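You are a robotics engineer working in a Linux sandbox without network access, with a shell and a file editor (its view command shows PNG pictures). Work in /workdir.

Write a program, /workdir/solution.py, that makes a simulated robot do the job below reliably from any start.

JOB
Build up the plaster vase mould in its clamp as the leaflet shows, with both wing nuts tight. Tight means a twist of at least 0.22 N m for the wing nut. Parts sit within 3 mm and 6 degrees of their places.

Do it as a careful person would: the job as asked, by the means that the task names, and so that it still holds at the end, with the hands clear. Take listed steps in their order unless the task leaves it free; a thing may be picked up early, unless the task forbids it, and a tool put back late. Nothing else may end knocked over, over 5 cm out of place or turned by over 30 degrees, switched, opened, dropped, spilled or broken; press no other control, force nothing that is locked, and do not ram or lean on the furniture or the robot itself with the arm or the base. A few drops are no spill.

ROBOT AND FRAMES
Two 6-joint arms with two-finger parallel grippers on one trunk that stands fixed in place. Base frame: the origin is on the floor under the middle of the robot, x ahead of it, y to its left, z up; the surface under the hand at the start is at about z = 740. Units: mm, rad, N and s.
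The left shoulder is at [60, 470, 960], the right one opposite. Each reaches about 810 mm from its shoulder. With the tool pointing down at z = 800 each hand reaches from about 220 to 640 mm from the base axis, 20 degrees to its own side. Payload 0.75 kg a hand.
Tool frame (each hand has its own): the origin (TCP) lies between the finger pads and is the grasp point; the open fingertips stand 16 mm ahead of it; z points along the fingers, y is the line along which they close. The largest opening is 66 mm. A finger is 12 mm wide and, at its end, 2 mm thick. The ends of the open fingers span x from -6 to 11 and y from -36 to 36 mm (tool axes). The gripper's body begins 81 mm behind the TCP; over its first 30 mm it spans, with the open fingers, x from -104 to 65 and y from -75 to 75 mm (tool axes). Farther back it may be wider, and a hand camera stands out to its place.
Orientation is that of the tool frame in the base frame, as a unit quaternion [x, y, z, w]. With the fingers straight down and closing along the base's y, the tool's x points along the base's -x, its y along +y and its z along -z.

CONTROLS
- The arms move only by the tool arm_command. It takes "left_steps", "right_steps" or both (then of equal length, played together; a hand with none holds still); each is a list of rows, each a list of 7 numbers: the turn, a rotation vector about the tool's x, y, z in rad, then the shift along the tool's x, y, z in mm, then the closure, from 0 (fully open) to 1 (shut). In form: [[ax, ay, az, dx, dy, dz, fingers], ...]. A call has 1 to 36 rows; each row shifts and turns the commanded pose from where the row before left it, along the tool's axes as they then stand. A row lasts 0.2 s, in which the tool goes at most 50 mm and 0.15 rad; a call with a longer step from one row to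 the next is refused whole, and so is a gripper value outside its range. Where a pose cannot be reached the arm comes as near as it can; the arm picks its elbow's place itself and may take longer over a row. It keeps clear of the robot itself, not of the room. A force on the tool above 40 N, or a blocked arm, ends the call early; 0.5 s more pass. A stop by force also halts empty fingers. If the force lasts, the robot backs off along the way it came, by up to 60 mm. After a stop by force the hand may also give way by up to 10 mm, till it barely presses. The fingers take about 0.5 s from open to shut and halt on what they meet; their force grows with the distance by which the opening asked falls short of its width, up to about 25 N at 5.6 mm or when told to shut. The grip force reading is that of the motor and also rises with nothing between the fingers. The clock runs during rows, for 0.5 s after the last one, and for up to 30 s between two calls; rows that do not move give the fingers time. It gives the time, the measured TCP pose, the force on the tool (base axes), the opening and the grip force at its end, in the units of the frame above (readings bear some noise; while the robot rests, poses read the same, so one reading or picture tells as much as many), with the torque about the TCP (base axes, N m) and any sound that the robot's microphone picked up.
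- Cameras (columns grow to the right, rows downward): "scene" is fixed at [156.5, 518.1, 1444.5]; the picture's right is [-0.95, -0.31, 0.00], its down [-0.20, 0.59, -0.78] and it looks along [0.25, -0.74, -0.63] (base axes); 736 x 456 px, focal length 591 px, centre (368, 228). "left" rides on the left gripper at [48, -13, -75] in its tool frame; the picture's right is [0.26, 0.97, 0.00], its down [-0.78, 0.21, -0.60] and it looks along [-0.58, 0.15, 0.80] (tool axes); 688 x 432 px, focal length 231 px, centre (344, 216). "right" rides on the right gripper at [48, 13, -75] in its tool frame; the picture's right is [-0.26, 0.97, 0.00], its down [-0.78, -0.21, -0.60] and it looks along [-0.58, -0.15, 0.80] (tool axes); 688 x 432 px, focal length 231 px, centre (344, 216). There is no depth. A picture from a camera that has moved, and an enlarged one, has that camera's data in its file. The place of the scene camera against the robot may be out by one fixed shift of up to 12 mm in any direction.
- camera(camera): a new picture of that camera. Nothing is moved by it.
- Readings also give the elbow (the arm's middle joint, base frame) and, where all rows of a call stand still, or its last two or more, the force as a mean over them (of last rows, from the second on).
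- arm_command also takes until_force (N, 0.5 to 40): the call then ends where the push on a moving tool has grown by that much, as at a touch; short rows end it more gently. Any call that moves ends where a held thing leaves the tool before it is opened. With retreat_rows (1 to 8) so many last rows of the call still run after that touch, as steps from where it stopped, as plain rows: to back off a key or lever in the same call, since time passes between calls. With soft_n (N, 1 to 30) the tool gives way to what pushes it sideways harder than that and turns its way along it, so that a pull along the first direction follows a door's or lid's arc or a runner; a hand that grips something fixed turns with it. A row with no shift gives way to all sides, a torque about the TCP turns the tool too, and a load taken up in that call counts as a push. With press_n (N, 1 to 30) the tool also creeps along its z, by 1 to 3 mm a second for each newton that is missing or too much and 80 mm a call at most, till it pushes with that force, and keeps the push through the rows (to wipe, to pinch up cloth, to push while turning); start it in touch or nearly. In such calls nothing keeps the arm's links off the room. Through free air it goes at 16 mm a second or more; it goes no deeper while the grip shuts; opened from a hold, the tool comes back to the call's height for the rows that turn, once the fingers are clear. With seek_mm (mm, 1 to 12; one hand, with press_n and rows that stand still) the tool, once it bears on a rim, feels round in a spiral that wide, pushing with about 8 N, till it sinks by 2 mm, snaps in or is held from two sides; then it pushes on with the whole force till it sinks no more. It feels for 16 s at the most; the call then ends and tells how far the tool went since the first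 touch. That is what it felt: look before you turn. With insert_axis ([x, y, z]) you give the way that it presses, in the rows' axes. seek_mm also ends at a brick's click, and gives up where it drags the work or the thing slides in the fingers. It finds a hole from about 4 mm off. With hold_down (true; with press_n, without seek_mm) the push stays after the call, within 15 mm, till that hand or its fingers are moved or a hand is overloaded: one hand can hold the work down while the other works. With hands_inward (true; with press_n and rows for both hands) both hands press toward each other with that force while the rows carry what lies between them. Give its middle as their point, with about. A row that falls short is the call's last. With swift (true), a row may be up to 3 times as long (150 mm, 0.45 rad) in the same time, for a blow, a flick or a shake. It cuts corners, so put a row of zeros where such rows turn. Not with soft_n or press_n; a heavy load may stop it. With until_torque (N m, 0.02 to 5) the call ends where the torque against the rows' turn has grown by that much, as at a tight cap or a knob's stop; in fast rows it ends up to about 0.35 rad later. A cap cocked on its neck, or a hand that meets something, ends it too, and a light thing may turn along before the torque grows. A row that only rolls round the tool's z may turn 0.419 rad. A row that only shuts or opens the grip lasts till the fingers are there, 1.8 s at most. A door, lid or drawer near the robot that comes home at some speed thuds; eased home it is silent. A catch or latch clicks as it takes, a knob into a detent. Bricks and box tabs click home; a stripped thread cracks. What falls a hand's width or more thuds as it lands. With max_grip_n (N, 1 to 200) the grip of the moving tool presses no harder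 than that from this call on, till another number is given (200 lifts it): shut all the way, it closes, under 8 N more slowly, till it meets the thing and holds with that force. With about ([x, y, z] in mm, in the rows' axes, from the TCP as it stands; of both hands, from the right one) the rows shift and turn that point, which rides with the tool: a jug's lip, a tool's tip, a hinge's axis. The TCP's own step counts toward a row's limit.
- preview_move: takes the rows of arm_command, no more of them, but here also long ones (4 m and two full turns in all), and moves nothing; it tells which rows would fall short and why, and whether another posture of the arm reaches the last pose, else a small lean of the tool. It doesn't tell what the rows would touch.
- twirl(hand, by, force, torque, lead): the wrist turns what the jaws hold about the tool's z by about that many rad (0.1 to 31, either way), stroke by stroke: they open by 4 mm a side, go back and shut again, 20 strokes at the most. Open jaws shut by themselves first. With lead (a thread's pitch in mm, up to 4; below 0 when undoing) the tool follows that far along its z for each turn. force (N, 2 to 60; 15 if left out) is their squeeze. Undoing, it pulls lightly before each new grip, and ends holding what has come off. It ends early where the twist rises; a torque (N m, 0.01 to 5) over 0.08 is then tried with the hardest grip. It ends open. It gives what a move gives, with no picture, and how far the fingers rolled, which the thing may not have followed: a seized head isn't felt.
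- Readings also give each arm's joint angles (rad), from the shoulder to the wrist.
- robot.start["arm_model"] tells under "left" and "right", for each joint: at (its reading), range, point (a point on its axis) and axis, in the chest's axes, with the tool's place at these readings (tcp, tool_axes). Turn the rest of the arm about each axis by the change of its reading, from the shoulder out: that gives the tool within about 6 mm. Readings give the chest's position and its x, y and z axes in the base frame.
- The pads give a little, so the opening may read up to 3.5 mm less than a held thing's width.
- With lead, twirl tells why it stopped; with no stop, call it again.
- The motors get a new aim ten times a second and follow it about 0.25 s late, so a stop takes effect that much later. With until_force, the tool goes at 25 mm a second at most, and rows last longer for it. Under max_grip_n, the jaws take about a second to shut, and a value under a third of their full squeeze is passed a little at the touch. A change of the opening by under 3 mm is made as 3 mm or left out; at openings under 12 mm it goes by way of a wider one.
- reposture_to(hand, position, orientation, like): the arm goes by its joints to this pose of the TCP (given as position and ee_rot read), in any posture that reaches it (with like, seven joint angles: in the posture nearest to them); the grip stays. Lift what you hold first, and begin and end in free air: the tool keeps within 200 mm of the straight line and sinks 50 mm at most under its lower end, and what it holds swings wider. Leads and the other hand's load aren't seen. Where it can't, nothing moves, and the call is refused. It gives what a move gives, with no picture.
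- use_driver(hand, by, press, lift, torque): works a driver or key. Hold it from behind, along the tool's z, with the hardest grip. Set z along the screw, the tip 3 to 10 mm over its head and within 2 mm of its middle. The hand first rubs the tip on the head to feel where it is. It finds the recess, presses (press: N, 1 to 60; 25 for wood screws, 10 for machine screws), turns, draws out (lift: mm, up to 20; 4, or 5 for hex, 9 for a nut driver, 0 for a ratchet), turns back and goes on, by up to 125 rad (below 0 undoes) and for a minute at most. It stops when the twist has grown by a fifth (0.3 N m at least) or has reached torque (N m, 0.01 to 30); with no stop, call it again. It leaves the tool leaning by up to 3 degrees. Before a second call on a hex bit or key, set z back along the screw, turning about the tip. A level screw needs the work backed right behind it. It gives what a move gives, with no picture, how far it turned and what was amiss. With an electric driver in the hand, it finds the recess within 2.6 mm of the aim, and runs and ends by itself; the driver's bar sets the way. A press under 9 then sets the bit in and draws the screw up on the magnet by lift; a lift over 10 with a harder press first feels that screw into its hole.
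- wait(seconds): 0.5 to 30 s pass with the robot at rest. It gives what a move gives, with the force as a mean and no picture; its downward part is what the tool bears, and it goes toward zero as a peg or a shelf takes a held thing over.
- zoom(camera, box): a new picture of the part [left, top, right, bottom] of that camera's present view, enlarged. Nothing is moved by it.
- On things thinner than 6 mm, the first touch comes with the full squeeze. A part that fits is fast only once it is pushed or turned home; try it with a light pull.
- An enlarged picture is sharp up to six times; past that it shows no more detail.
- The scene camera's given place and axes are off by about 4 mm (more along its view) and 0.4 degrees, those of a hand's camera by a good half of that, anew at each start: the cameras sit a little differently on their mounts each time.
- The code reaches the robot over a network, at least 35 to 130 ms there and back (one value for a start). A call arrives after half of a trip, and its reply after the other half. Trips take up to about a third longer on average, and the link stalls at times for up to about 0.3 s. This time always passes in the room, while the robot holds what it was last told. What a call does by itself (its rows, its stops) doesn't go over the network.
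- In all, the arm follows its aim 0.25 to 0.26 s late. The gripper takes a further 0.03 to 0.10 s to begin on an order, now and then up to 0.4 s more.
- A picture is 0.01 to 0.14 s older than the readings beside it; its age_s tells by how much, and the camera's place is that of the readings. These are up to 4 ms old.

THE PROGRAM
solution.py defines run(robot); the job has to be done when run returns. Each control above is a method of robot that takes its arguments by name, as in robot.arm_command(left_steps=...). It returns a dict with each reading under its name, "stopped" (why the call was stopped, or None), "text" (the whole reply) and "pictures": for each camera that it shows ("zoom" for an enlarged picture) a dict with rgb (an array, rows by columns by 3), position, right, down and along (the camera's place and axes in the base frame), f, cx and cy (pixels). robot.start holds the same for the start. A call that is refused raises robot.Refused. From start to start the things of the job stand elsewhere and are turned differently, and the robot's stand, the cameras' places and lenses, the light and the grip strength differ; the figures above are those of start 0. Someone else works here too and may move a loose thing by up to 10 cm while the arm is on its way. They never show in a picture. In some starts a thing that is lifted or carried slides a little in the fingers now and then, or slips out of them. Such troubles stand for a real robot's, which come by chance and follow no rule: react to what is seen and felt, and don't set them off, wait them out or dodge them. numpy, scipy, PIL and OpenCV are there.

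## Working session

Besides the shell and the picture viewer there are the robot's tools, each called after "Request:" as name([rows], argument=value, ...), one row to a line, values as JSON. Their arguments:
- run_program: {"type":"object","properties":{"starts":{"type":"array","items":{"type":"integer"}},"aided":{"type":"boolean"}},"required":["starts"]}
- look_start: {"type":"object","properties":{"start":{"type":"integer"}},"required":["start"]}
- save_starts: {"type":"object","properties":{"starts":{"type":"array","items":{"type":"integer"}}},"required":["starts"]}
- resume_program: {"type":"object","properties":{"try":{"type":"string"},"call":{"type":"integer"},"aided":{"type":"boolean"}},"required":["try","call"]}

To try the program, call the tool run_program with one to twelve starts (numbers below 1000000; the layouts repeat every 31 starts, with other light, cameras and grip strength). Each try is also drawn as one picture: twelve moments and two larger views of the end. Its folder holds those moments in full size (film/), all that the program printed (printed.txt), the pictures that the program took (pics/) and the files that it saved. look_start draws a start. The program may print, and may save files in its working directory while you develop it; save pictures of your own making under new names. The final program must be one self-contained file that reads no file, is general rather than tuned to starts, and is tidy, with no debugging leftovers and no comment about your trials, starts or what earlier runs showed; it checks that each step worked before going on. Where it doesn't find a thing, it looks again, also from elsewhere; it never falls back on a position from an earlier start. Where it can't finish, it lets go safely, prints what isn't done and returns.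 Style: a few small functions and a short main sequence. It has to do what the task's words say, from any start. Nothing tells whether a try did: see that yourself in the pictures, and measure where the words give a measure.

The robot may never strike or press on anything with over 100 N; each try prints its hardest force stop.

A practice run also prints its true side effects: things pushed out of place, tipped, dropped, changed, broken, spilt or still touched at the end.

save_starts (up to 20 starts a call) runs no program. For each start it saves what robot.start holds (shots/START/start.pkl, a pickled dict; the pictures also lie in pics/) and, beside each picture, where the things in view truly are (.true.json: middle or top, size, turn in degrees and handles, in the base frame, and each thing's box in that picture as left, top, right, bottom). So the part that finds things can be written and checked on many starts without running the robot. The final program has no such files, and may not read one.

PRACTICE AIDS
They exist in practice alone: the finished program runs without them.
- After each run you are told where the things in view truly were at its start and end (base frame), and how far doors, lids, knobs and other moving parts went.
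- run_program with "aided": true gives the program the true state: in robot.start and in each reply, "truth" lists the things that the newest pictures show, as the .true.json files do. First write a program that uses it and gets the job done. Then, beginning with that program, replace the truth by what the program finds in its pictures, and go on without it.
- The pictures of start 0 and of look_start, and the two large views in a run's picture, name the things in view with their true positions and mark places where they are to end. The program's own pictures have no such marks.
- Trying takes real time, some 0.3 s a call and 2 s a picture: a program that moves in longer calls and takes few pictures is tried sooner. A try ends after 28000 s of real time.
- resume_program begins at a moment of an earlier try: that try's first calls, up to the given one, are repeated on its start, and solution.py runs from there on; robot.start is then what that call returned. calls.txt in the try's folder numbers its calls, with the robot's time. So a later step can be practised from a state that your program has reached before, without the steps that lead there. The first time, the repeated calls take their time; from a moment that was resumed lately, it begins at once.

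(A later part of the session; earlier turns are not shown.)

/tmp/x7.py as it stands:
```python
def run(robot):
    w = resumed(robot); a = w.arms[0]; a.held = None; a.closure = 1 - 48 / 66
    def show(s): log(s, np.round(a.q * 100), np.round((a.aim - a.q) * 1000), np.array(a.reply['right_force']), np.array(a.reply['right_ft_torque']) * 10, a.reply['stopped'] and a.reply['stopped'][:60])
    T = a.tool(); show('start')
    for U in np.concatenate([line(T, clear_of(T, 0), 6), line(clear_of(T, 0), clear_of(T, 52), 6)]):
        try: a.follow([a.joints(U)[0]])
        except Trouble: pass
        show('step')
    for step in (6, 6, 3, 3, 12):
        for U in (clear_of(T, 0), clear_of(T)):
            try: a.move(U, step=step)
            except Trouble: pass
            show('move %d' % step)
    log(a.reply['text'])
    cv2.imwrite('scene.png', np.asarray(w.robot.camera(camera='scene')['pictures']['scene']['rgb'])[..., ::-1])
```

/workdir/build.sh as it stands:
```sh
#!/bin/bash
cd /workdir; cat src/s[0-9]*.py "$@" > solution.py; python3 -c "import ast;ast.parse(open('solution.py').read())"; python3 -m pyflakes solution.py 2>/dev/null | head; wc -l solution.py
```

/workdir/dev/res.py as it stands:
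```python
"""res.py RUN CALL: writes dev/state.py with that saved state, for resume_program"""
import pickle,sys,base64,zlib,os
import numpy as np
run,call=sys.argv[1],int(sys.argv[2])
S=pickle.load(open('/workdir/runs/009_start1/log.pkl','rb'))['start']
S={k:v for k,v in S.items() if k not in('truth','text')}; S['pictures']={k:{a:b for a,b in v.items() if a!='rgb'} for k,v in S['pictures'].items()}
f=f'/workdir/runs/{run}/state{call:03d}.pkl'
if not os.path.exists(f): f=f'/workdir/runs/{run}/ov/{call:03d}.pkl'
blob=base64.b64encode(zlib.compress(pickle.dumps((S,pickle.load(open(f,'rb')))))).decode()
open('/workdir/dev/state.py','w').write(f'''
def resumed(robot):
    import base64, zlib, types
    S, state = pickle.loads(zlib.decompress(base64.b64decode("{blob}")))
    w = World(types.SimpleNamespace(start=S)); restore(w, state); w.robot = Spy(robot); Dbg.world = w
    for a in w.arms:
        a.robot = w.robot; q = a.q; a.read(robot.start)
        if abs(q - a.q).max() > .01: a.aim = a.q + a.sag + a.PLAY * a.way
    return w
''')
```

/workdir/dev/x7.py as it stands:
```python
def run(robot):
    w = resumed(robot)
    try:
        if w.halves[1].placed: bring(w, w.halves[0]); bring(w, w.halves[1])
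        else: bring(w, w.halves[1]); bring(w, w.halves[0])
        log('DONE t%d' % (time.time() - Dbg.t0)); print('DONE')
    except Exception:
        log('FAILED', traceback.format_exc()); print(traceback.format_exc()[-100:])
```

Request:
resume_program(try="041_start97", call=176)

```text
start 97: the program ran to its end; ended at 534 s after 54 calls; force stops 0; side effects: none; picture: runs/043_start97/film.png
truly, at the start (base frame, mm): plaster foot piece middle [476.0, -231.0, 754.0], turned -108.0 degrees; plaster mould half middle [472.0, 143.0, 780.0], turned 57.0 degrees; plaster mould half middle [374.0, 211.0, 780.0], turned 93.0 degrees; mould band middle [312.0, -244.0, 748.0], turned -96.0 degrees; plaster pouring collar middle [555.0, 241.0, 754.0], turned 178.0 degrees; clamp bar middle [253.0, 58.0, 747.0], turned -85.0 degrees; wing nut middle [387.0, 119.0, 748.0], turned -155.0 degrees; wing nut middle [300.0, -102.0, 748.0], turned 115.0 degrees; firing rod middle [355.0, 311.0, 763.0], turned 0.0 degrees; drilled post middle [495.0, 350.0, 838.0], turned -90.0 degrees; firing rod middle [355.0, 351.0, 763.0], turned 0.0 degrees; firing rod middle [355.0, 391.0, 763.0], turned 0.0 degrees; rod rest middle [400.0, 350.0, 753.0], turned -90.0 degrees; mould leaflet middle [661.0, -86.0, 873.0], turned -88.0 degrees
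truly, at the end (base frame, mm): plaster foot piece middle [439.0, -31.0, 772.0], turned -90.0 degrees; plaster mould half middle [459.0, -31.0, 816.0], turned -90.0 degrees; plaster mould half middle [422.0, -31.0, 816.0], turned 90.0 degrees; mould band middle [312.0, -244.0, 748.0], turned -96.0 degrees; plaster pouring collar middle [555.0, 241.0, 754.0], turned 178.0 degrees; clamp bar middle [253.0, 58.0, 747.0], turned -85.0 degrees; wing nut middle [387.0, 119.0, 748.0], turned -155.0 degrees; wing nut middle [300.0, -102.0, 748.0], turned 115.0 degrees; mould leaflet middle [661.0, -86.0, 873.0], turned -88.0 degrees; firing rod middle [355.0, 391.0, 763.0], turned 0.0 degrees; firing rod middle [355.0, 351.0, 763.0], turned 0.0 degrees; firing rod middle [355.0, 311.0, 763.0], turned 0.0 degrees; drilled post middle [495.0, 350.0, 838.0], turned -90.0 degrees; rod rest middle [400.0, 350.0, 753.0], turned -90.0 degrees; square foot middle [420.0, 510.0, 759.0], turned -90.0 degrees
DONE
```

```bash
cd /workdir; export OMP_NUM_THREADS=1 OPENBLAS_NUM_THREADS=1; tail -40 runs/043_start97/log.txt | cut -c1-200; python3 dev/res.py 041_start100 245 && ./build.sh dev/harness.py dev/state.py dev/x7.py
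```

```text
192   check_hold 0.1 [-3.4 26.  67.3 -0.1  0.4 -0.1]
193   move  miss [ 1.4 -1.   2.6 -0.2 -0.5 -0.3] F [-9.7 11.5 -2.7]
194 look l mo95 mo94 fo100 cl88 wi91 wi94 ba62 ba100 dtool [-0.3 -0.  -0.2 -0.  -0.1 -0.1] dheld[-0.   0.1 -0.   0.1  0.   0. ]
194   check_hold 0.2 [-2.1 13.4 53.7  0.1  0.5  0.4]
195   move  miss [-2.3  0.2 -0.9  0.2  0.2  0.1] F [ 2.3 -2.5  0.9]
199   trim True [ 0.6 -0.3  1.6 -0.3  0.1  0.2]
200 look l mo92 mo96 fo100 cl88 wi85 wi88 ba71 ba100 dtool [ 0.3  0.1 -0.1  0.   0.1  0.1] dheld[-0.   0.1 -0.   0.1  0.  -0. ]
200   check_hold 0.1 [-3.1 13.  48.6 -0.7  0.4 -0.3]
203   sink 10.3 [-1.2 16.1 39.4 -0.4 -0.2 -0.8] F [-5.2  5.5 -1.4]
204 look l mo95 mo93 fo100 cl90 wi93 wi89 ba84 ba100 dtool [-0.  -0.   0.1 -0.1  0.1 -0. ] dheld[-0.1  0.1 -0.   0.   0.1  0. ]
204   check_hold 0.1 [-1.2 16.  39.2 -0.4 -0.2 -0.8]
205   move touch miss [ 0.3  0.7 -0.9  0.4 -0.2 -0.1] F [ 0.4 -1.7 -1.4]
209   trim True [ 0.1  0.6 -0.7  0.1  0.4  0.1]
212   sink 5.0 [-2.2 13.  36.9 -0.7  0.5  0.1] F [-0.1  1.1  3.4]
213 look l mo93 mo85 fo100 cl90 wi93 wi90 ba75 ba100 dtool [ 0.2 -0.1 -0.1 -0.  -0.  -0. ] dheld[ 0.  -0.1  0.  -0.1 -0.  -0. ]
213   check_hold 0.1 [-2.1 13.1 37.  -0.7  0.4  0.1]
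213 LEAVE_IN_PLACE [-2.1 13.1 37.  -0.7  0.4  0.1][407.8 -48.  852.4] t600
215   grip 40.6 -> 40.6 0.1N [407.1 -48.5 853.1]
216   move  miss [ 0.  -2.3 -7.2  0.4  0.3 -0.2] F [-1.8  1.4 -4.3]
216   leave_in_place fo[  -1.1    1.1   18.2   -0.1    0.2 -179.9] mo[-2.2 13.1 37.1 -0.7  0.4  0.1] mo[  -1.4    0.9   36.6    0.2   -0.2 -178.8]
218   travel [ 0.8 -5.6 -6.3  2.   1.3 -0.1]
220   travel [ 2.9  2.5  5.2  0.7 -0.4  0.2]
221 look r mo95 cl93 wi98 ba100 ba100 dtool [-0.7  1.3 -0.2  0.1 -0.1 -0.1] 
222   move  miss [ 0.8  2.2  5.5  0.7 -0.5 -0.2] F [-5.4 -7.5  2.2]
223 look r mo96 cl99 wi99 ba100 dtool [ 0.2 -0.   0.2 -0.   0.   0. ] 
224   move touch miss [ 3.   0.3  3.   0.3 -0.4  0.2] F [-5.4 -8.8  1.6]
225   trim True [-0.1 -1.5  1.8 -0.7  0.1 -0. ]
226   move touch miss [ 2.1  1.   6.6  0.5 -0.5  0.1] F [ 0.  -1.8 -4.4]
226   push_home True 12.8
227   travel [ 0.6  0.2  2.7  0.3 -0.3  0.1]
228 look r mo96 mo91 cl92 ba99 wi83 co97 dtool [-0.5 -0.1 -0.7  0.  -0.   0.1] 
228   inspect mould half [-1.  -0.2 36.  -0.2  0.  -0.2] [0.6 0.  0.2 0.2] s0.91
228   sits mould half True [0.6 0.  0.2 0.2]
228 SAVED 228
228 BRING mould half t674
229   travel [-0.3 -1.6  1.1 -0.1 -0.   0.1]
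230 look r mo100 mo92 cl94 wi84 co100 dtool [ 0.1  0.3  0.4  0.1 -0.1 -0.1] 
230   inspect mould half [  -1.2   -0.9   36.     0.1   -0.  -179.4] [1.3 0.  0.1 0.6] s1.00
230   sits mould half True [1.3 0.  0.1 0.6]
230 DONE t682
2129 solution.py
```

Request:
resume_program(try="041_start100", call=245)

```text
start 100: the program ran to its end; ended at 732 s after 27 calls; force stops 0; side effects: none; picture: runs/044_start100/film.png
truly, at the start (base frame, mm): plaster foot piece middle [580.0, -94.0, 754.0], turned 96.0 degrees; plaster mould half middle [538.0, 261.0, 780.0], turned 175.0 degrees; plaster mould half middle [340.0, 312.0, 780.0], turned -46.0 degrees; mould band middle [419.0, -123.0, 748.0], turned 99.0 degrees; plaster pouring collar middle [397.0, 55.0, 754.0], turned 67.0 degrees; clamp bar middle [311.0, 100.0, 747.0], turned -91.0 degrees; wing nut middle [429.0, 250.0, 748.0], turned -31.0 degrees; wing nut middle [386.0, 199.0, 748.0], turned -12.0 degrees; firing rod middle [405.0, 411.0, 763.0], turned 0.0 degrees; drilled post middle [545.0, 450.0, 838.0], turned -90.0 degrees; firing rod middle [405.0, 451.0, 763.0], turned 0.0 degrees; firing rod middle [405.0, 491.0, 763.0], turned 0.0 degrees; rod rest middle [450.0, 450.0, 753.0], turned -90.0 degrees
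truly, at the end (base frame, mm): plaster foot piece middle [489.0, 69.0, 772.0], turned 90.0 degrees; plaster mould half middle [508.0, 69.0, 816.0], turned -90.0 degrees; plaster mould half middle [472.0, 70.0, 816.0], turned 90.0 degrees; mould band middle [419.0, -123.0, 748.0], turned 99.0 degrees; plaster pouring collar middle [397.0, 55.0, 754.0], turned 67.0 degrees; clamp bar middle [293.0, 183.0, 747.0], turned 90.0 degrees; wing nut middle [429.0, 250.0, 748.0], turned -31.0 degrees; wing nut middle [386.0, 199.0, 748.0], turned -12.0 degrees; firing rod middle [405.0, 411.0, 763.0], turned 0.0 degrees; drilled post middle [545.0, 450.0, 838.0], turned -90.0 degrees; mould leaflet middle [781.0, 9.0, 873.0], turned -91.0 degrees; rod rest middle [450.0, 450.0, 753.0], turned -90.0 degrees
DONE
```

```bash
cd /workdir; tail -12 runs/044_start100/log.txt | cut -c1-160; ./build.sh; cp -r src bak/src_045; cp solution.py bak/solution_045.py; grep -n "open(\|pickle\|truth\|import " solution.py
```

```text
265 look l mo91 co95 cl93 wi93 wi94 ba100 ba85 dtool [ 0.6  0.4  0.9  0.   0.3 -0.1] 
266   move  miss [-1.8 -3.3  2.2 -0.4  0.  -0.4] F [-4.6  6.2  2.3]
267 look l mo91 cl91 co100 wi91 wi84 ba89 dtool [-0.3  0.3 -0.3  0.   0.   0.1] 
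268   move touch miss [ 0.2  1.2 -0.2  0.2 -0.1 -0.1] F [-7.2  7.9  1.6]
269   trim True [-0.1 -0.2 -1.1 -0.3  0.4  0.1]
270   move touch miss [ 2.2 -0.3  4.  -0.5 -0.7 -0. ] F [ 0.5  0.7 -3.5]
270   push_home True 2.5
271   travel [ 1.6  2.2 -3.9  0.7  0.2  0.3]
272 look l mo87 mo81 co98 cl93 ba82 dtool [0.9 0.1 0.1 0.2 0.1 0.1] 
272   inspect mould half [-0.4 -0.5 36.1 -0.1 -0.1  0.2] [0.8 0.1 0.2 0.2] s0.73
272   sits mould half True [0.8 0.1 0.2 0.2]
272 DONE t928
2016 solution.py
7:import collections
8:import contextlib
9:import functools
10:import itertools
12:import cv2
13:import numpy as np
14:from numpy.linalg import inv, norm
15:from scipy.spatial import ConvexHull
16:from scipy.spatial.transform import Rotation
```

Request:
run_program(starts=[104,105,106,107,108,109,110,111,112,113,114,115])

```text
start 104: the program ran to its end; ended at 1838 s after 754 calls; force stops 0; side effects: none; picture: runs/045_start104/film.png
truly, at the start (base frame, mm): plaster foot piece middle [500.0, -226.0, 754.0], turned -127.0 degrees; plaster mould half middle [444.0, 186.0, 780.0], turned -54.0 degrees; plaster mould half middle [535.0, -44.0, 780.0], turned 76.0 degrees; mould band middle [343.0, -219.0, 748.0], turned 94.0 degrees; plaster pouring collar middle [306.0, 157.0, 754.0], turned 11.0 degrees; clamp bar middle [255.0, -26.0, 747.0], turned -84.0 degrees; wing nut middle [302.0, 229.0, 748.0], turned 74.0 degrees; wing nut middle [244.0, -253.0, 748.0], turned -103.0 degrees; drilled post middle [495.0, 350.0, 838.0], turned -90.0 degrees; firing rod middle [355.0, 310.0, 763.0], turned 0.0 degrees; firing rod middle [355.0, 350.0, 763.0], turned 0.0 degrees; rod rest middle [400.0, 350.0, 753.0], turned -90.0 degrees; firing rod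 middle [355.0, 390.0, 763.0], turned 0.0 degrees; mould leaflet middle [689.0, -85.0, 873.0], turned -90.0 degrees; square foot middle [420.0, 510.0, 759.0], turned -90.0 degrees; carton leaflet middle [711.0, 360.0, 873.0], turned 90.0 degrees
truly, at the end (base frame, mm): plaster foot piece middle [439.0, -29.0, 772.0], turned -90.0 degrees; plaster mould half middle [421.0, -29.0, 816.0], turned 90.0 degrees; plaster mould half middle [457.0, -29.0, 816.0], turned -90.0 degrees; mould band middle [439.0, -29.0, 829.0], turned -90.0 degrees; plaster pouring collar middle [439.0, -30.0, 863.0], turned -78.0 degrees; clamp bar middle [439.0, -30.0, 885.0], turned 90.0 degrees; wing nut middle [440.0, 52.0, 903.0], turned -156.0 degrees; wing nut middle [440.0, -112.0, 903.0], turned 94.0 degrees; drilled post middle [495.0, 350.0, 838.0], turned -90.0 degrees; rod rest middle [400.0, 350.0, 753.0], turned -90.0 degrees
truly, parts that move: brown post carton left top flap turns from 90 (shut) to 0 (open) degrees: 0 at the start, 0 to 0 on the way, 0 at the end
Trying again: the foot piece is not where it was
Trying again: the left arm was stopped: stopped in row 6 (left hand): the held thing left the tool; the commanded pose is now the measured one
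The mould is built up in its clamp and both wing nuts are tight.

start 105: the program ran to its end; ended at 1805 s after 699 calls; force stops 0; side effects: none; picture: runs/045_start105/film.png
truly, at the start (base frame, mm): plaster foot piece middle [523.0, -260.0, 754.0], turned -89.0 degrees; plaster mould half middle [496.0, 165.0, 780.0], turned 21.0 degrees; plaster mould half middle [403.0, 105.0, 780.0], turned 86.0 degrees; mould band middle [385.0, -286.0, 748.0], turned -73.0 degrees; plaster pouring collar middle [304.0, 157.0, 754.0], turned 105.0 degrees; clamp bar middle [358.0, -78.0, 747.0], turned -93.0 degrees; wing nut middle [621.0, -192.0, 748.0], turned -83.0 degrees; wing nut middle [581.0, -129.0, 748.0], turned -82.0 degrees; firing rod middle [405.0, 260.0, 763.0], turned 0.0 degrees; firing rod middle [405.0, 300.0, 763.0], turned 0.0 degrees; drilled post middle [545.0, 300.0, 838.0], turned -90.0 degrees; rod rest middle [450.0, 300.0, 753.0], turned -90.0 degrees; firing rod middle [405.0, 340.0, 763.0], turned 0.0 degrees
truly, at the end (base frame, mm): plaster foot piece middle [490.0, -79.0, 772.0], turned -90.0 degrees; plaster mould half middle [508.0, -79.0, 816.0], turned -90.0 degrees; plaster mould half middle [472.0, -79.0, 816.0], turned 90.0 degrees; mould band middle [490.0, -79.0, 829.0], turned 90.0 degrees; plaster pouring collar middle [490.0, -80.0, 863.0], turned 43.0 degrees; clamp bar middle [489.0, -80.0, 885.0], turned -90.0 degrees; wing nut middle [490.0, -162.0, 903.0], turned 114.0 degrees; wing nut middle [490.0, 2.0, 903.0], turned 42.0 degrees; firing rod middle [405.0, 340.0, 763.0], turned 0.0 degrees; firing rod middle [405.0, 300.0, 763.0], turned 0.0 degrees; firing rod middle [405.0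, 260.0, 763.0], turned 0.0 degrees; square foot middle [470.0, 460.0, 759.0], turned -90.0 degrees; drilled post middle [545.0, 300.0, 838.0], turned -90.0 degrees; rod rest middle [450.0, 300.0, 753.0], turned -90.0 degrees
Trying again: the collar is not where it was
The mould is built up in its clamp and both wing nuts are tight.

start 106: the program ran to its end; ended at 1789 s after 716 calls; force stops 0; side effects: none; picture: runs/045_start106/film.png
truly, at the start (base frame, mm): plaster foot piece middle [508.0, -225.0, 754.0], turned 72.0 degrees; plaster mould half middle [580.0, 16.0, 780.0], turned -96.0 degrees; plaster mould half middle [414.0, 200.0, 780.0], turned -82.0 degrees; mould band middle [345.0, -203.0, 748.0], turned -97.0 degrees; plaster pouring collar middle [295.0, 161.0, 754.0], turned 57.0 degrees; clamp bar middle [296.0, -16.0, 747.0], turned -104.0 degrees; wing nut middle [587.0, -118.0, 748.0], turned 173.0 degrees; wing nut middle [362.0, -296.0, 748.0], turned 153.0 degrees; firing rod middle [355.0, 310.0, 763.0], turned 0.0 degrees; firing rod middle [355.0, 350.0, 763.0], turned 0.0 degrees; drilled post middle [495.0, 350.0, 838.0], turned -90.0 degrees; firing rod middle [355.0, 390.0, 763.0], turned 0.0 degrees; rod rest middle [400.0, 350.0, 753.0], turned -90.0 degrees
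truly, at the end (base frame, mm): plaster foot piece middle [439.0, -31.0, 772.0], turned 90.0 degrees; plaster mould half middle [457.0, -31.0, 816.0], turned -90.0 degrees; plaster mould half middle [420.0, -31.0, 816.0], turned 90.0 degrees; mould band middle [438.0, -32.0, 829.0], turned 90.0 degrees; plaster pouring collar middle [439.0, -32.0, 863.0], turned -18.0 degrees; clamp bar middle [439.0, -29.0, 885.0], turned -90.0 degrees; wing nut middle [440.0, 52.0, 903.0], turned 24.0 degrees; wing nut middle [440.0, -112.0, 903.0], turned -69.0 degrees; drilled post middle [495.0, 350.0, 838.0], turned -90.0 degrees; rod rest middle [400.0, 350.0, 753.0], turned -90.0 degrees
Trying again: the fingers missed the mould half
Trying again: the right arm was stopped: stopped in row 12 (right hand): the arm was blocked; the commanded pose is now the measured one
Trying again: the mould half has slid in the fingers
The mould is built up in its clamp and both wing nuts are tight.

start 107: the program ran to its end; ended at 1805 s after 699 calls; force stops 0; side effects: none; picture: runs/045_start107/film.png
truly, at the start (base frame, mm): plaster foot piece middle [477.0, -275.0, 754.0], turned 160.0 degrees; plaster mould half middle [480.0, 195.0, 780.0], turned -179.0 degrees; plaster mould half middle [425.0, 109.0, 780.0], turned 66.0 degrees; mould band middle [280.0, -277.0, 748.0], turned -176.0 degrees; plaster pouring collar middle [326.0, 109.0, 754.0], turned -157.0 degrees; clamp bar middle [306.0, -68.0, 747.0], turned -106.0 degrees; wing nut middle [562.0, -86.0, 748.0], turned 104.0 degrees; wing nut middle [514.0, 82.0, 748.0], turned 144.0 degrees; firing rod middle [355.0, 261.0, 763.0], turned 0.0 degrees; drilled post middle [495.0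, 300.0, 838.0], turned -90.0 degrees; firing rod middle [355.0, 301.0, 763.0], turned 0.0 degrees; firing rod middle [355.0, 341.0, 763.0], turned 0.0 degrees; rod rest middle [400.0, 300.0, 753.0], turned -90.0 degrees; square foot middle [420.0, 460.0, 759.0], turned -90.0 degrees
truly, at the end (base frame, mm): plaster foot piece middle [441.0, -80.0, 772.0], turned -90.0 degrees; plaster mould half middle [459.0, -79.0, 816.0], turned -90.0 degrees; plaster mould half middle [422.0, -79.0, 816.0], turned 90.0 degrees; mould band middle [441.0, -79.0, 829.0], turned -90.0 degrees; plaster pouring collar middle [440.0, -79.0, 863.0], turned -107.0 degrees; clamp bar middle [440.0, -79.0, 885.0], turned -90.0 degrees; wing nut middle [440.0, -162.0, 903.0], turned 170.0 degrees; wing nut middle [440.0, 2.0, 903.0], turned 143.0 degrees; firing rod middle [355.0, 341.0, 763.0], turned 0.0 degrees; firing rod middle [355.0, 301.0, 763.0], turned 0.0 degrees; firing rod middle [355.0, 261.0, 763.0], turned 0.0 degrees; drilled post middle [495.0, 300.0, 838.0], turned -90.0 degrees; square foot middle [420.0, 460.0, 759.0], turned -90.0 degrees; rod rest middle [400.0, 300.0, 753.0], turned -90.0 degrees; bead board middle [400.0, 630.0, 746.0], turned -90.0 degrees
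truly, parts that move: brown post carton back top flap turns from 90 (shut) to 0 (open) degrees: 0 at the start, 0 to 0 on the way, 0 at the end
The mould is built up in its clamp and both wing nuts are tight.

start 108: the program ran to its end; ended at 1901 s after 817 calls; force stops 0; side effects: none; picture: runs/045_start108/film.png
truly, at the start (base frame, mm): plaster foot piece middle [536.0, -151.0, 754.0], turned -25.0 degrees; plaster mould half middle [516.0, 210.0, 780.0], turned 60.0 degrees; plaster mould half middle [388.0, 188.0, 780.0], turned -25.0 degrees; mould band middle [343.0, -164.0, 748.0], turned -87.0 degrees; plaster pouring collar middle [378.0, 288.0, 754.0], turned -114.0 degrees; clamp bar middle [302.0, 11.0, 747.0], turned -83.0 degrees; wing nut middle [306.0, -244.0, 748.0], turned 0.0 degrees; wing nut middle [301.0, 166.0, 748.0], turned -2.0 degrees; firing rod middle [405.0, 361.0, 763.0], turned 0.0 degrees; firing rod middle [405.0, 401.0, 763.0], turned 0.0 degrees; drilled post middle [545.0, 400.0, 838.0], turned -90.0 degrees; rod rest middle [450.0, 400.0, 753.0], turned -90.0 degrees; firing rod middle [405.0, 441.0, 763.0], turned 0.0 degrees
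truly, at the end (base frame, mm): plaster foot piece middle [490.0, 20.0, 772.0], turned 90.0 degrees; plaster mould half middle [507.0, 21.0, 816.0], turned -90.0 degrees; plaster mould half middle [471.0, 21.0, 816.0], turned 90.0 degrees; mould band middle [489.0, 20.0, 829.0], turned 91.0 degrees; plaster pouring collar middle [489.0, 20.0, 863.0], turned 130.0 degrees; clamp bar middle [490.0, 21.0, 885.0], turned -91.0 degrees; wing nut middle [490.0, -62.0, 903.0], turned 124.0 degrees; wing nut middle [490.0, 102.0, 903.0], turned 22.0 degrees; firing rod middle [405.0, 401.0, 763.0], turned 0.0 degrees; firing rod middle [405.0, 361.0, 763.0], turned 0.0 degrees; drilled post middle [545.0, 400.0, 838.0], turned -90.0 degrees; rod rest middle [450.0, 400.0, 753.0], turned -90.0 degrees
Trying again: the left arm was stopped: stopped in row 1 (left hand): the held thing left the tool; the commanded pose is now the measured one
Trying again: the fingers missed the mould half
The mould is built up in its clamp and both wing nuts are tight.

start 109: the program ran to its end; ended at 1904 s after 773 calls; force stops 0; side effects: none; picture: runs/045_start109/film.png
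truly, at the start (base frame, mm): plaster foot piece middle [523.0, -118.0, 754.0], turned 98.0 degrees; plaster mould half middle [470.0, 284.0, 780.0], turned 147.0 degrees; plaster mould half middle [515.0, 196.0, 780.0], turned 176.0 degrees; mould band middle [319.0, -112.0, 748.0], turned 23.0 degrees; plaster pouring collar middle [282.0, 277.0, 754.0], turned 3.0 degrees; clamp bar middle [276.0, 85.0, 747.0], turned -90.0 degrees; wing nut middle [338.0, 45.0, 748.0], turned 168.0 degrees; wing nut middle [564.0, -1.0, 748.0], turned 112.0 degrees; firing rod middle [355.0, 410.0, 763.0], turned 0.0 degrees; drilled post middle [495.0, 450.0, 838.0], turned -90.0 degrees; firing rod middle [355.0, 450.0, 763.0], turned 0.0 degrees
truly, at the end (base frame, mm): plaster foot piece middle [441.0, 70.0, 772.0], turned 90.0 degrees; plaster mould half middle [423.0, 70.0, 816.0], turned 89.0 degrees; plaster mould half middle [460.0, 70.0, 816.0], turned -90.0 degrees; mould band middle [442.0, 69.0, 829.0], turned 89.0 degrees; plaster pouring collar middle [441.0, 69.0, 863.0], turned -143.0 degrees; clamp bar middle [440.0, 70.0, 885.0], turned 89.0 degrees; wing nut middle [440.0, 152.0, 903.0], turned 137.0 degrees; wing nut middle [440.0, -12.0, 903.0], turned 122.0 degrees; firing rod middle [355.0, 410.0, 763.0], turned 0.0 degrees; drilled post middle [495.0, 450.0, 838.0], turned -90.0 degrees; rod rest middle [400.0, 450.0, 753.0], turned -90.0 degrees
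truly, parts that move: brown post carton left top flap turns from 90 (shut) to 0 (open) degrees: 0 at the start, 0 to 0 on the way, 0 at the end
Trying again: the mould half is not where it was
The mould is built up in its clamp and both wing nuts are tight.

start 110: the program ran to its end; ended at 266 s after 63 calls; force stops 0; side effects: none; picture: runs/045_start110/film.png
truly, at the start (base frame, mm): plaster foot piece middle [628.0, -331.0, 754.0], turned -51.0 degrees; plaster mould half middle [668.0, 120.0, 780.0], turned -96.0 degrees; plaster mould half middle [531.0, 124.0, 780.0], turned -73.0 degrees; mould band middle [476.0, -299.0, 748.0], turned -97.0 degrees; plaster pouring collar middle [430.0, 131.0, 754.0], turned -170.0 degrees; clamp bar middle [384.0, -100.0, 747.0], turned 68.0 degrees; wing nut middle [401.0, 49.0, 748.0], turned -84.0 degrees; wing nut middle [365.0, -259.0, 748.0], turned -52.0 degrees; firing rod middle [455.0, 211.0, 763.0], turned 0.0 degrees; firing rod middle [455.0, 251.0, 763.0], turned 0.0 degrees; firing rod middle [455.0, 291.0, 763.0], turned 0.0 degrees; drilled post middle [595.0, 250.0, 838.0], turned -90.0 degrees; rod rest middle [500.0, 250.0, 753.0], turned -90.0 degrees; square foot middle [520.0, 410.0, 759.0], turned -90.0 degrees
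truly, at the end (base frame, mm): plaster foot piece middle [628.0, -331.0, 754.0], turned -51.0 degrees; plaster mould half middle [668.0, 120.0, 780.0], turned -96.0 degrees; plaster mould half middle [531.0, 124.0, 780.0], turned -73.0 degrees; mould band middle [476.0, -299.0, 748.0], turned -97.0 degrees; plaster pouring collar middle [430.0, 131.0, 754.0], turned -170.0 degrees; clamp bar middle [384.0, -100.0, 747.0], turned 68.0 degrees; wing nut middle [401.0, 49.0, 748.0], turned -84.0 degrees; wing nut middle [365.0, -259.0, 748.0], turned -52.0 degrees
Not finished: the mould half was not found. Not in place: bar, band, foot piece, mould half, mould half, collar, wing nut, wing nut. The wing nuts are not both tight.

start 111: the program ran to its end; ended at 2049 s after 882 calls; force stops 3, the hardest at 40 N; side effects: none; picture: runs/045_start111/film.png
truly, at the start (base frame, mm): plaster foot piece middle [473.0, -347.0, 754.0], turned -180.0 degrees; plaster mould half middle [539.0, 79.0, 780.0], turned 140.0 degrees; plaster mould half middle [398.0, 50.0, 780.0], turned -85.0 degrees; mould band middle [292.0, -297.0, 748.0], turned -83.0 degrees; plaster pouring collar middle [559.0, -119.0, 754.0], turned -9.0 degrees; clamp bar middle [258.0, -58.0, 747.0], turned -97.0 degrees; wing nut middle [308.0, -200.0, 748.0], turned 60.0 degrees; wing nut middle [334.0, 110.0, 748.0], turned -108.0 degrees; firing rod middle [355.0, 210.0, 763.0], turned 0.0 degrees; firing rod middle [355.0, 250.0, 763.0], turned 0.0 degrees; drilled post middle [495.0, 250.0, 838.0], turned -90.0 degrees; rod rest middle [400.0, 250.0, 753.0], turned -90.0 degrees; firing rod middle [355.0, 290.0, 763.0], turned 0.0 degrees
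truly, at the end (base frame, mm): plaster foot piece middle [439.0, -130.0, 772.0], turned -90.0 degrees; plaster mould half middle [459.0, -129.0, 816.0], turned -91.0 degrees; plaster mould half middle [422.0, -129.0, 816.0], turned 90.0 degrees; mould band middle [440.0, -129.0, 829.0], turned 90.0 degrees; plaster pouring collar middle [441.0, -129.0, 863.0], turned 82.0 degrees; clamp bar middle [441.0, -130.0, 885.0], turned 90.0 degrees; wing nut middle [440.0, -212.0, 903.0], turned 58.0 degrees; wing nut middle [440.0, -48.0, 903.0], turned 130.0 degrees; firing rod middle [355.0, 290.0, 763.0], turned 0.0 degrees; square foot middle [420.0, 410.0, 759.0], turned -90.0 degrees; firing rod middle [355.0, 250.0, 763.0], turned 0.0 degrees; firing rod middle [355.0, 210.0, 763.0], turned 0.0 degrees; drilled post middle [495.0, 250.0, 838.0], turned -90.0 degrees; rod rest middle [400.0, 250.0, 753.0], turned -90.0 degrees; bead board middle [400.0, 580.0, 746.0], turned -90.0 degrees
Trying again: the right arm was stopped: stopped in row 10 (right hand): the force on the tool passed its limit at 40 N (the readings are from after the stop); the commanded pose is now the measured one
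The mould is built up in its clamp and both wing nuts are tight.

start 112: the program ran to its end; ended at 1683 s after 681 calls; force stops 0; side effects: none; picture: runs/045_start112/film.png
truly, at the start (base frame, mm): plaster foot piece middle [547.0, -162.0, 754.0], turned -14.0 degrees; plaster mould half middle [562.0, 140.0, 780.0], turned -27.0 degrees; plaster mould half middle [530.0, 254.0, 780.0], turned -118.0 degrees; mould band middle [330.0, -158.0, 748.0], turned 179.0 degrees; plaster pouring collar middle [334.0, 275.0, 754.0], turned 5.0 degrees; clamp bar middle [356.0, 102.0, 747.0], turned -104.0 degrees; wing nut middle [361.0, -42.0, 748.0], turned 141.0 degrees; wing nut middle [437.0, -204.0, 748.0], turned -126.0 degrees; firing rod middle [405.0, 361.0, 763.0], turned 0.0 degrees; firing rod middle [405.0, 401.0, 763.0], turned 0.0 degrees; drilled post middle [545.0, 400.0, 838.0], turned -90.0 degrees; mould leaflet middle [735.0, -35.0, 873.0], turned -92.0 degrees; firing rod middle [405.0, 441.0, 763.0], turned 0.0 degrees
truly, at the end (base frame, mm): plaster foot piece middle [491.0, 20.0, 772.0], turned 90.0 degrees; plaster mould half middle [510.0, 20.0, 816.0], turned -89.0 degrees; plaster mould half middle [473.0, 21.0, 816.0], turned 91.0 degrees; mould band middle [492.0, 20.0, 829.0], turned -89.0 degrees; plaster pouring collar middle [491.0, 20.0, 863.0], turned 75.0 degrees; clamp bar middle [490.0, 21.0, 885.0], turned 89.0 degrees; wing nut middle [490.0, 102.0, 903.0], turned 57.0 degrees; wing nut middle [490.0, -62.0, 903.0], turned 130.0 degrees; firing rod middle [405.0, 401.0, 763.0], turned 0.0 degrees; firing rod middle [405.0, 441.0, 763.0], turned 0.0 degrees; firing rod middle [405.0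, 361.0, 763.0], turned 0.0 degrees; drilled post middle [545.0, 400.0, 838.0], turned -90.0 degrees; rod rest middle [450.0, 400.0, 753.0], turned -90.0 degrees; square foot middle [470.0, 560.0, 759.0], turned -90.0 degrees
truly, parts that move: brown post carton left top flap turns from 90 (shut) to 0 (open) degrees: 0 at the start, 0 to 0 on the way, 0 at the end
The mould is built up in its clamp and both wing nuts are tight.

start 113: the program ran to its end; ended at 1607 s after 662 calls; force stops 0; side effects: none; picture: runs/045_start113/film.png
truly, at the start (base frame, mm): plaster foot piece middle [472.0, -228.0, 754.0], turned -73.0 degrees; plaster mould half middle [495.0, 153.0, 780.0], turned -86.0 degrees; plaster mould half middle [363.0, 161.0, 780.0], turned 144.0 degrees; mould band middle [329.0, -266.0, 748.0], turned -169.0 degrees; plaster pouring collar middle [536.0, -98.0, 754.0], turned -179.0 degrees; clamp bar middle [256.0, -65.0, 747.0], turned -96.0 degrees; wing nut middle [344.0, -107.0, 748.0], turned -88.0 degrees; wing nut middle [274.0, 134.0, 748.0], turned -109.0 degrees; firing rod middle [355.0, 311.0, 763.0], turned 0.0 degrees; drilled post middle [495.0, 350.0, 838.0], turned -90.0 degrees; firing rod middle [355.0, 351.0, 763.0], turned 0.0 degrees; rod rest middle [400.0, 350.0, 753.0], turned -90.0 degrees; firing rod middle [355.0, 391.0, 763.0], turned 0.0 degrees; mould leaflet middle [689.0, -85.0, 873.0], turned -90.0 degrees
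truly, at the end (base frame, mm): plaster foot piece middle [439.0, -31.0, 772.0], turned 90.0 degrees; plaster mould half middle [459.0, -31.0, 816.0], turned -90.0 degrees; plaster mould half middle [422.0, -31.0, 816.0], turned 90.0 degrees; mould band middle [441.0, -31.0, 829.0], turned -90.0 degrees; plaster pouring collar middle [439.0, -30.0, 863.0], turned 92.0 degrees; clamp bar middle [440.0, -29.0, 885.0], turned 91.0 degrees; wing nut middle [440.0, -112.0, 903.0], turned -175.0 degrees; wing nut middle [440.0, 52.0, 903.0], turned 22.0 degrees; firing rod middle [355.0, 391.0, 763.0], turned 0.0 degrees; firing rod middle [355.0, 351.0, 763.0], turned 0.0 degrees; firing rod middle [355.0, 311.0, 763.0], turned 0.0 degrees; drilled post middle [495.0, 350.0, 838.0], turned -90.0 degrees; rod rest middle [400.0, 350.0, 753.0], turned -90.0 degrees; square foot middle [420.0, 510.0, 759.0], turned -90.0 degrees
truly, parts that move: brown post carton left top flap turns from 90 (shut) to 0 (open) degrees: 0 at the start, 0 to 0 on the way, 0 at the end
Trying again: the collar is not where it was
Trying again: the collar is not where it was
The mould is built up in its clamp and both wing nuts are tight.

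start 114: the program ran to its end; ended at 2256 s after 884 calls; force stops 0; side effects: none; picture: runs/045_start114/film.png
truly, at the start (base frame, mm): plaster foot piece middle [547.0, -245.0, 754.0], turned 175.0 degrees; plaster mould half middle [577.0, 99.0, 780.0], turned -88.0 degrees; plaster mould half middle [452.0, 87.0, 780.0], turned -66.0 degrees; mould band middle [401.0, -285.0, 748.0], turned 17.0 degrees; plaster pouring collar middle [319.0, 86.0, 754.0], turned 93.0 degrees; clamp bar middle [325.0, -91.0, 747.0], turned -83.0 degrees; wing nut middle [505.0, 179.0, 748.0], turned 9.0 degrees; wing nut middle [283.0, -235.0, 748.0], turned -77.0 degrees; firing rod middle [405.0, 261.0, 763.0], turned 0.0 degrees; firing rod middle [405.0, 301.0, 763.0], turned 0.0 degrees; drilled post middle [545.0, 300.0, 838.0], turned -90.0 degrees; firing rod middle [405.0, 341.0, 763.0], turned 0.0 degrees; rod rest middle [450.0, 300.0, 753.0], turned -90.0 degrees
truly, at the end (base frame, mm): plaster foot piece middle [489.0, -80.0, 772.0], turned 90.0 degrees; plaster mould half middle [507.0, -80.0, 816.0], turned -90.0 degrees; plaster mould half middle [471.0, -80.0, 816.0], turned 90.0 degrees; mould band middle [489.0, -80.0, 829.0], turned -90.0 degrees; plaster pouring collar middle [490.0, -81.0, 863.0], turned 67.0 degrees; clamp bar middle [490.0, -81.0, 885.0], turned 90.0 degrees; wing nut middle [490.0, 2.0, 903.0], turned 142.0 degrees; wing nut middle [490.0, -162.0, 903.0], turned 64.0 degrees; firing rod middle [405.0, 341.0, 763.0], turned 0.0 degrees; firing rod middle [405.0, 301.0, 763.0], turned 0.0 degrees; firing rod middle [405.0, 261.0, 763.0], turned 0.0 degrees; square foot middle [470.0, 460.0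, 759.0], turned -90.0 degrees; drilled post middle [545.0, 300.0, 838.0], turned -90.0 degrees; rod rest middle [450.0, 300.0, 753.0], turned -90.0 degrees
truly, parts that move: brown post carton front top flap turns from 90 (shut) to 0 (open) degrees: 0 at the start, 0 to 0 on the way, 0 at the end
Trying again: the mould half is not where it was
Trying again: the right arm was stopped: stopped in row 10 (right hand): the held thing left the tool; the commanded pose is now the measured one
Trying again: the right arm was stopped: stopped in row 7 (right hand): the held thing left the tool; the commanded pose is now the measured one
Trying again: the right arm was stopped: stopped in row 7 (right hand): the held thing left the tool; the commanded pose is now the measured one
Trying again: the wing nut is not where it was
Trying again: the wing nut is not where it was
The mould is built up in its clamp and both wing nuts are tight.

start 115: the program ran to its end; ended at 1073 s after 412 calls; force stops 0; side effects: none; picture: runs/045_start115/film.png
truly, at the start (base frame, mm): plaster foot piece middle [571.0, -200.0, 754.0], turned -11.0 degrees; plaster mould half middle [581.0, 134.0, 780.0], turned 118.0 degrees; plaster mould half middle [334.0, 248.0, 780.0], turned 11.0 degrees; mould band middle [342.0, -146.0, 748.0], turned -83.0 degrees; plaster pouring collar middle [568.0, 263.0, 754.0], turned -126.0 degrees; clamp bar middle [325.0, 28.0, 747.0], turned -72.0 degrees; wing nut middle [432.0, 183.0, 748.0], turned 134.0 degrees; wing nut middle [600.0, -88.0, 748.0], turned 43.0 degrees; firing rod middle [405.0, 360.0, 763.0], turned 0.0 degrees; drilled post middle [545.0, 400.0, 838.0], turned -90.0 degrees; firing rod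 middle [405.0, 400.0, 763.0], turned 0.0 degrees; firing rod middle [405.0, 440.0, 763.0], turned 0.0 degrees; rod rest middle [450.0, 400.0, 753.0], turned -90.0 degrees
truly, at the end (base frame, mm): plaster foot piece middle [490.0, 20.0, 772.0], turned -89.0 degrees; plaster mould half middle [400.0, 266.0, 780.0], turned 59.0 degrees; plaster mould half middle [383.0, 10.0, 769.0], turned 89.0 degrees; mould band middle [342.0, -146.0, 748.0], turned -83.0 degrees; plaster pouring collar middle [568.0, 263.0, 754.0], turned -126.0 degrees; clamp bar middle [322.0, 28.0, 747.0], turned -73.0 degrees; wing nut middle [432.0, 183.0, 748.0], turned 134.0 degrees; wing nut middle [283.0, -68.0, 748.0], turned -62.0 degrees; firing rod middle [405.0, 400.0, 763.0], turned 0.0 degrees; firing rod middle [405.0, 360.0, 763.0], turned 0.0 degrees; firing rod middle [405.0, 440.0, 763.0], turned 0.0 degrees; drilled post middle [545.0, 400.0, 838.0], turned -90.0 degrees; rod rest middle [450.0, 400.0, 753.0], turned -90.0 degrees; square foot middle [470.0, 560.0, 759.0], turned -90.0 degrees
truly, parts that move: slab roller bed slides from 0 (shut) to 480 (open) mm: 0 at the start, 0 to 0 on the way, 0 at the end; brown post carton left top flap turns from 90 (shut) to 0 (open) degrees: 0 at the start, 0 to 0 on the way, 0 at the end
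Trying again: the mould half has slid in the fingers
Trying again: the fingers missed the mould half
Trying again: the fingers missed the mould half
Trying again: the left arm does not reach
Trying again: the left arm does not reach
Trying again: the left arm does not reach
Trying again: the left arm does not reach
Trying again: the left arm does not reach
Not finished: the left arm does not reach. Not in place: bar, band, mould half, collar, wing nut, wing nut. The wing nuts are not both tight.
```

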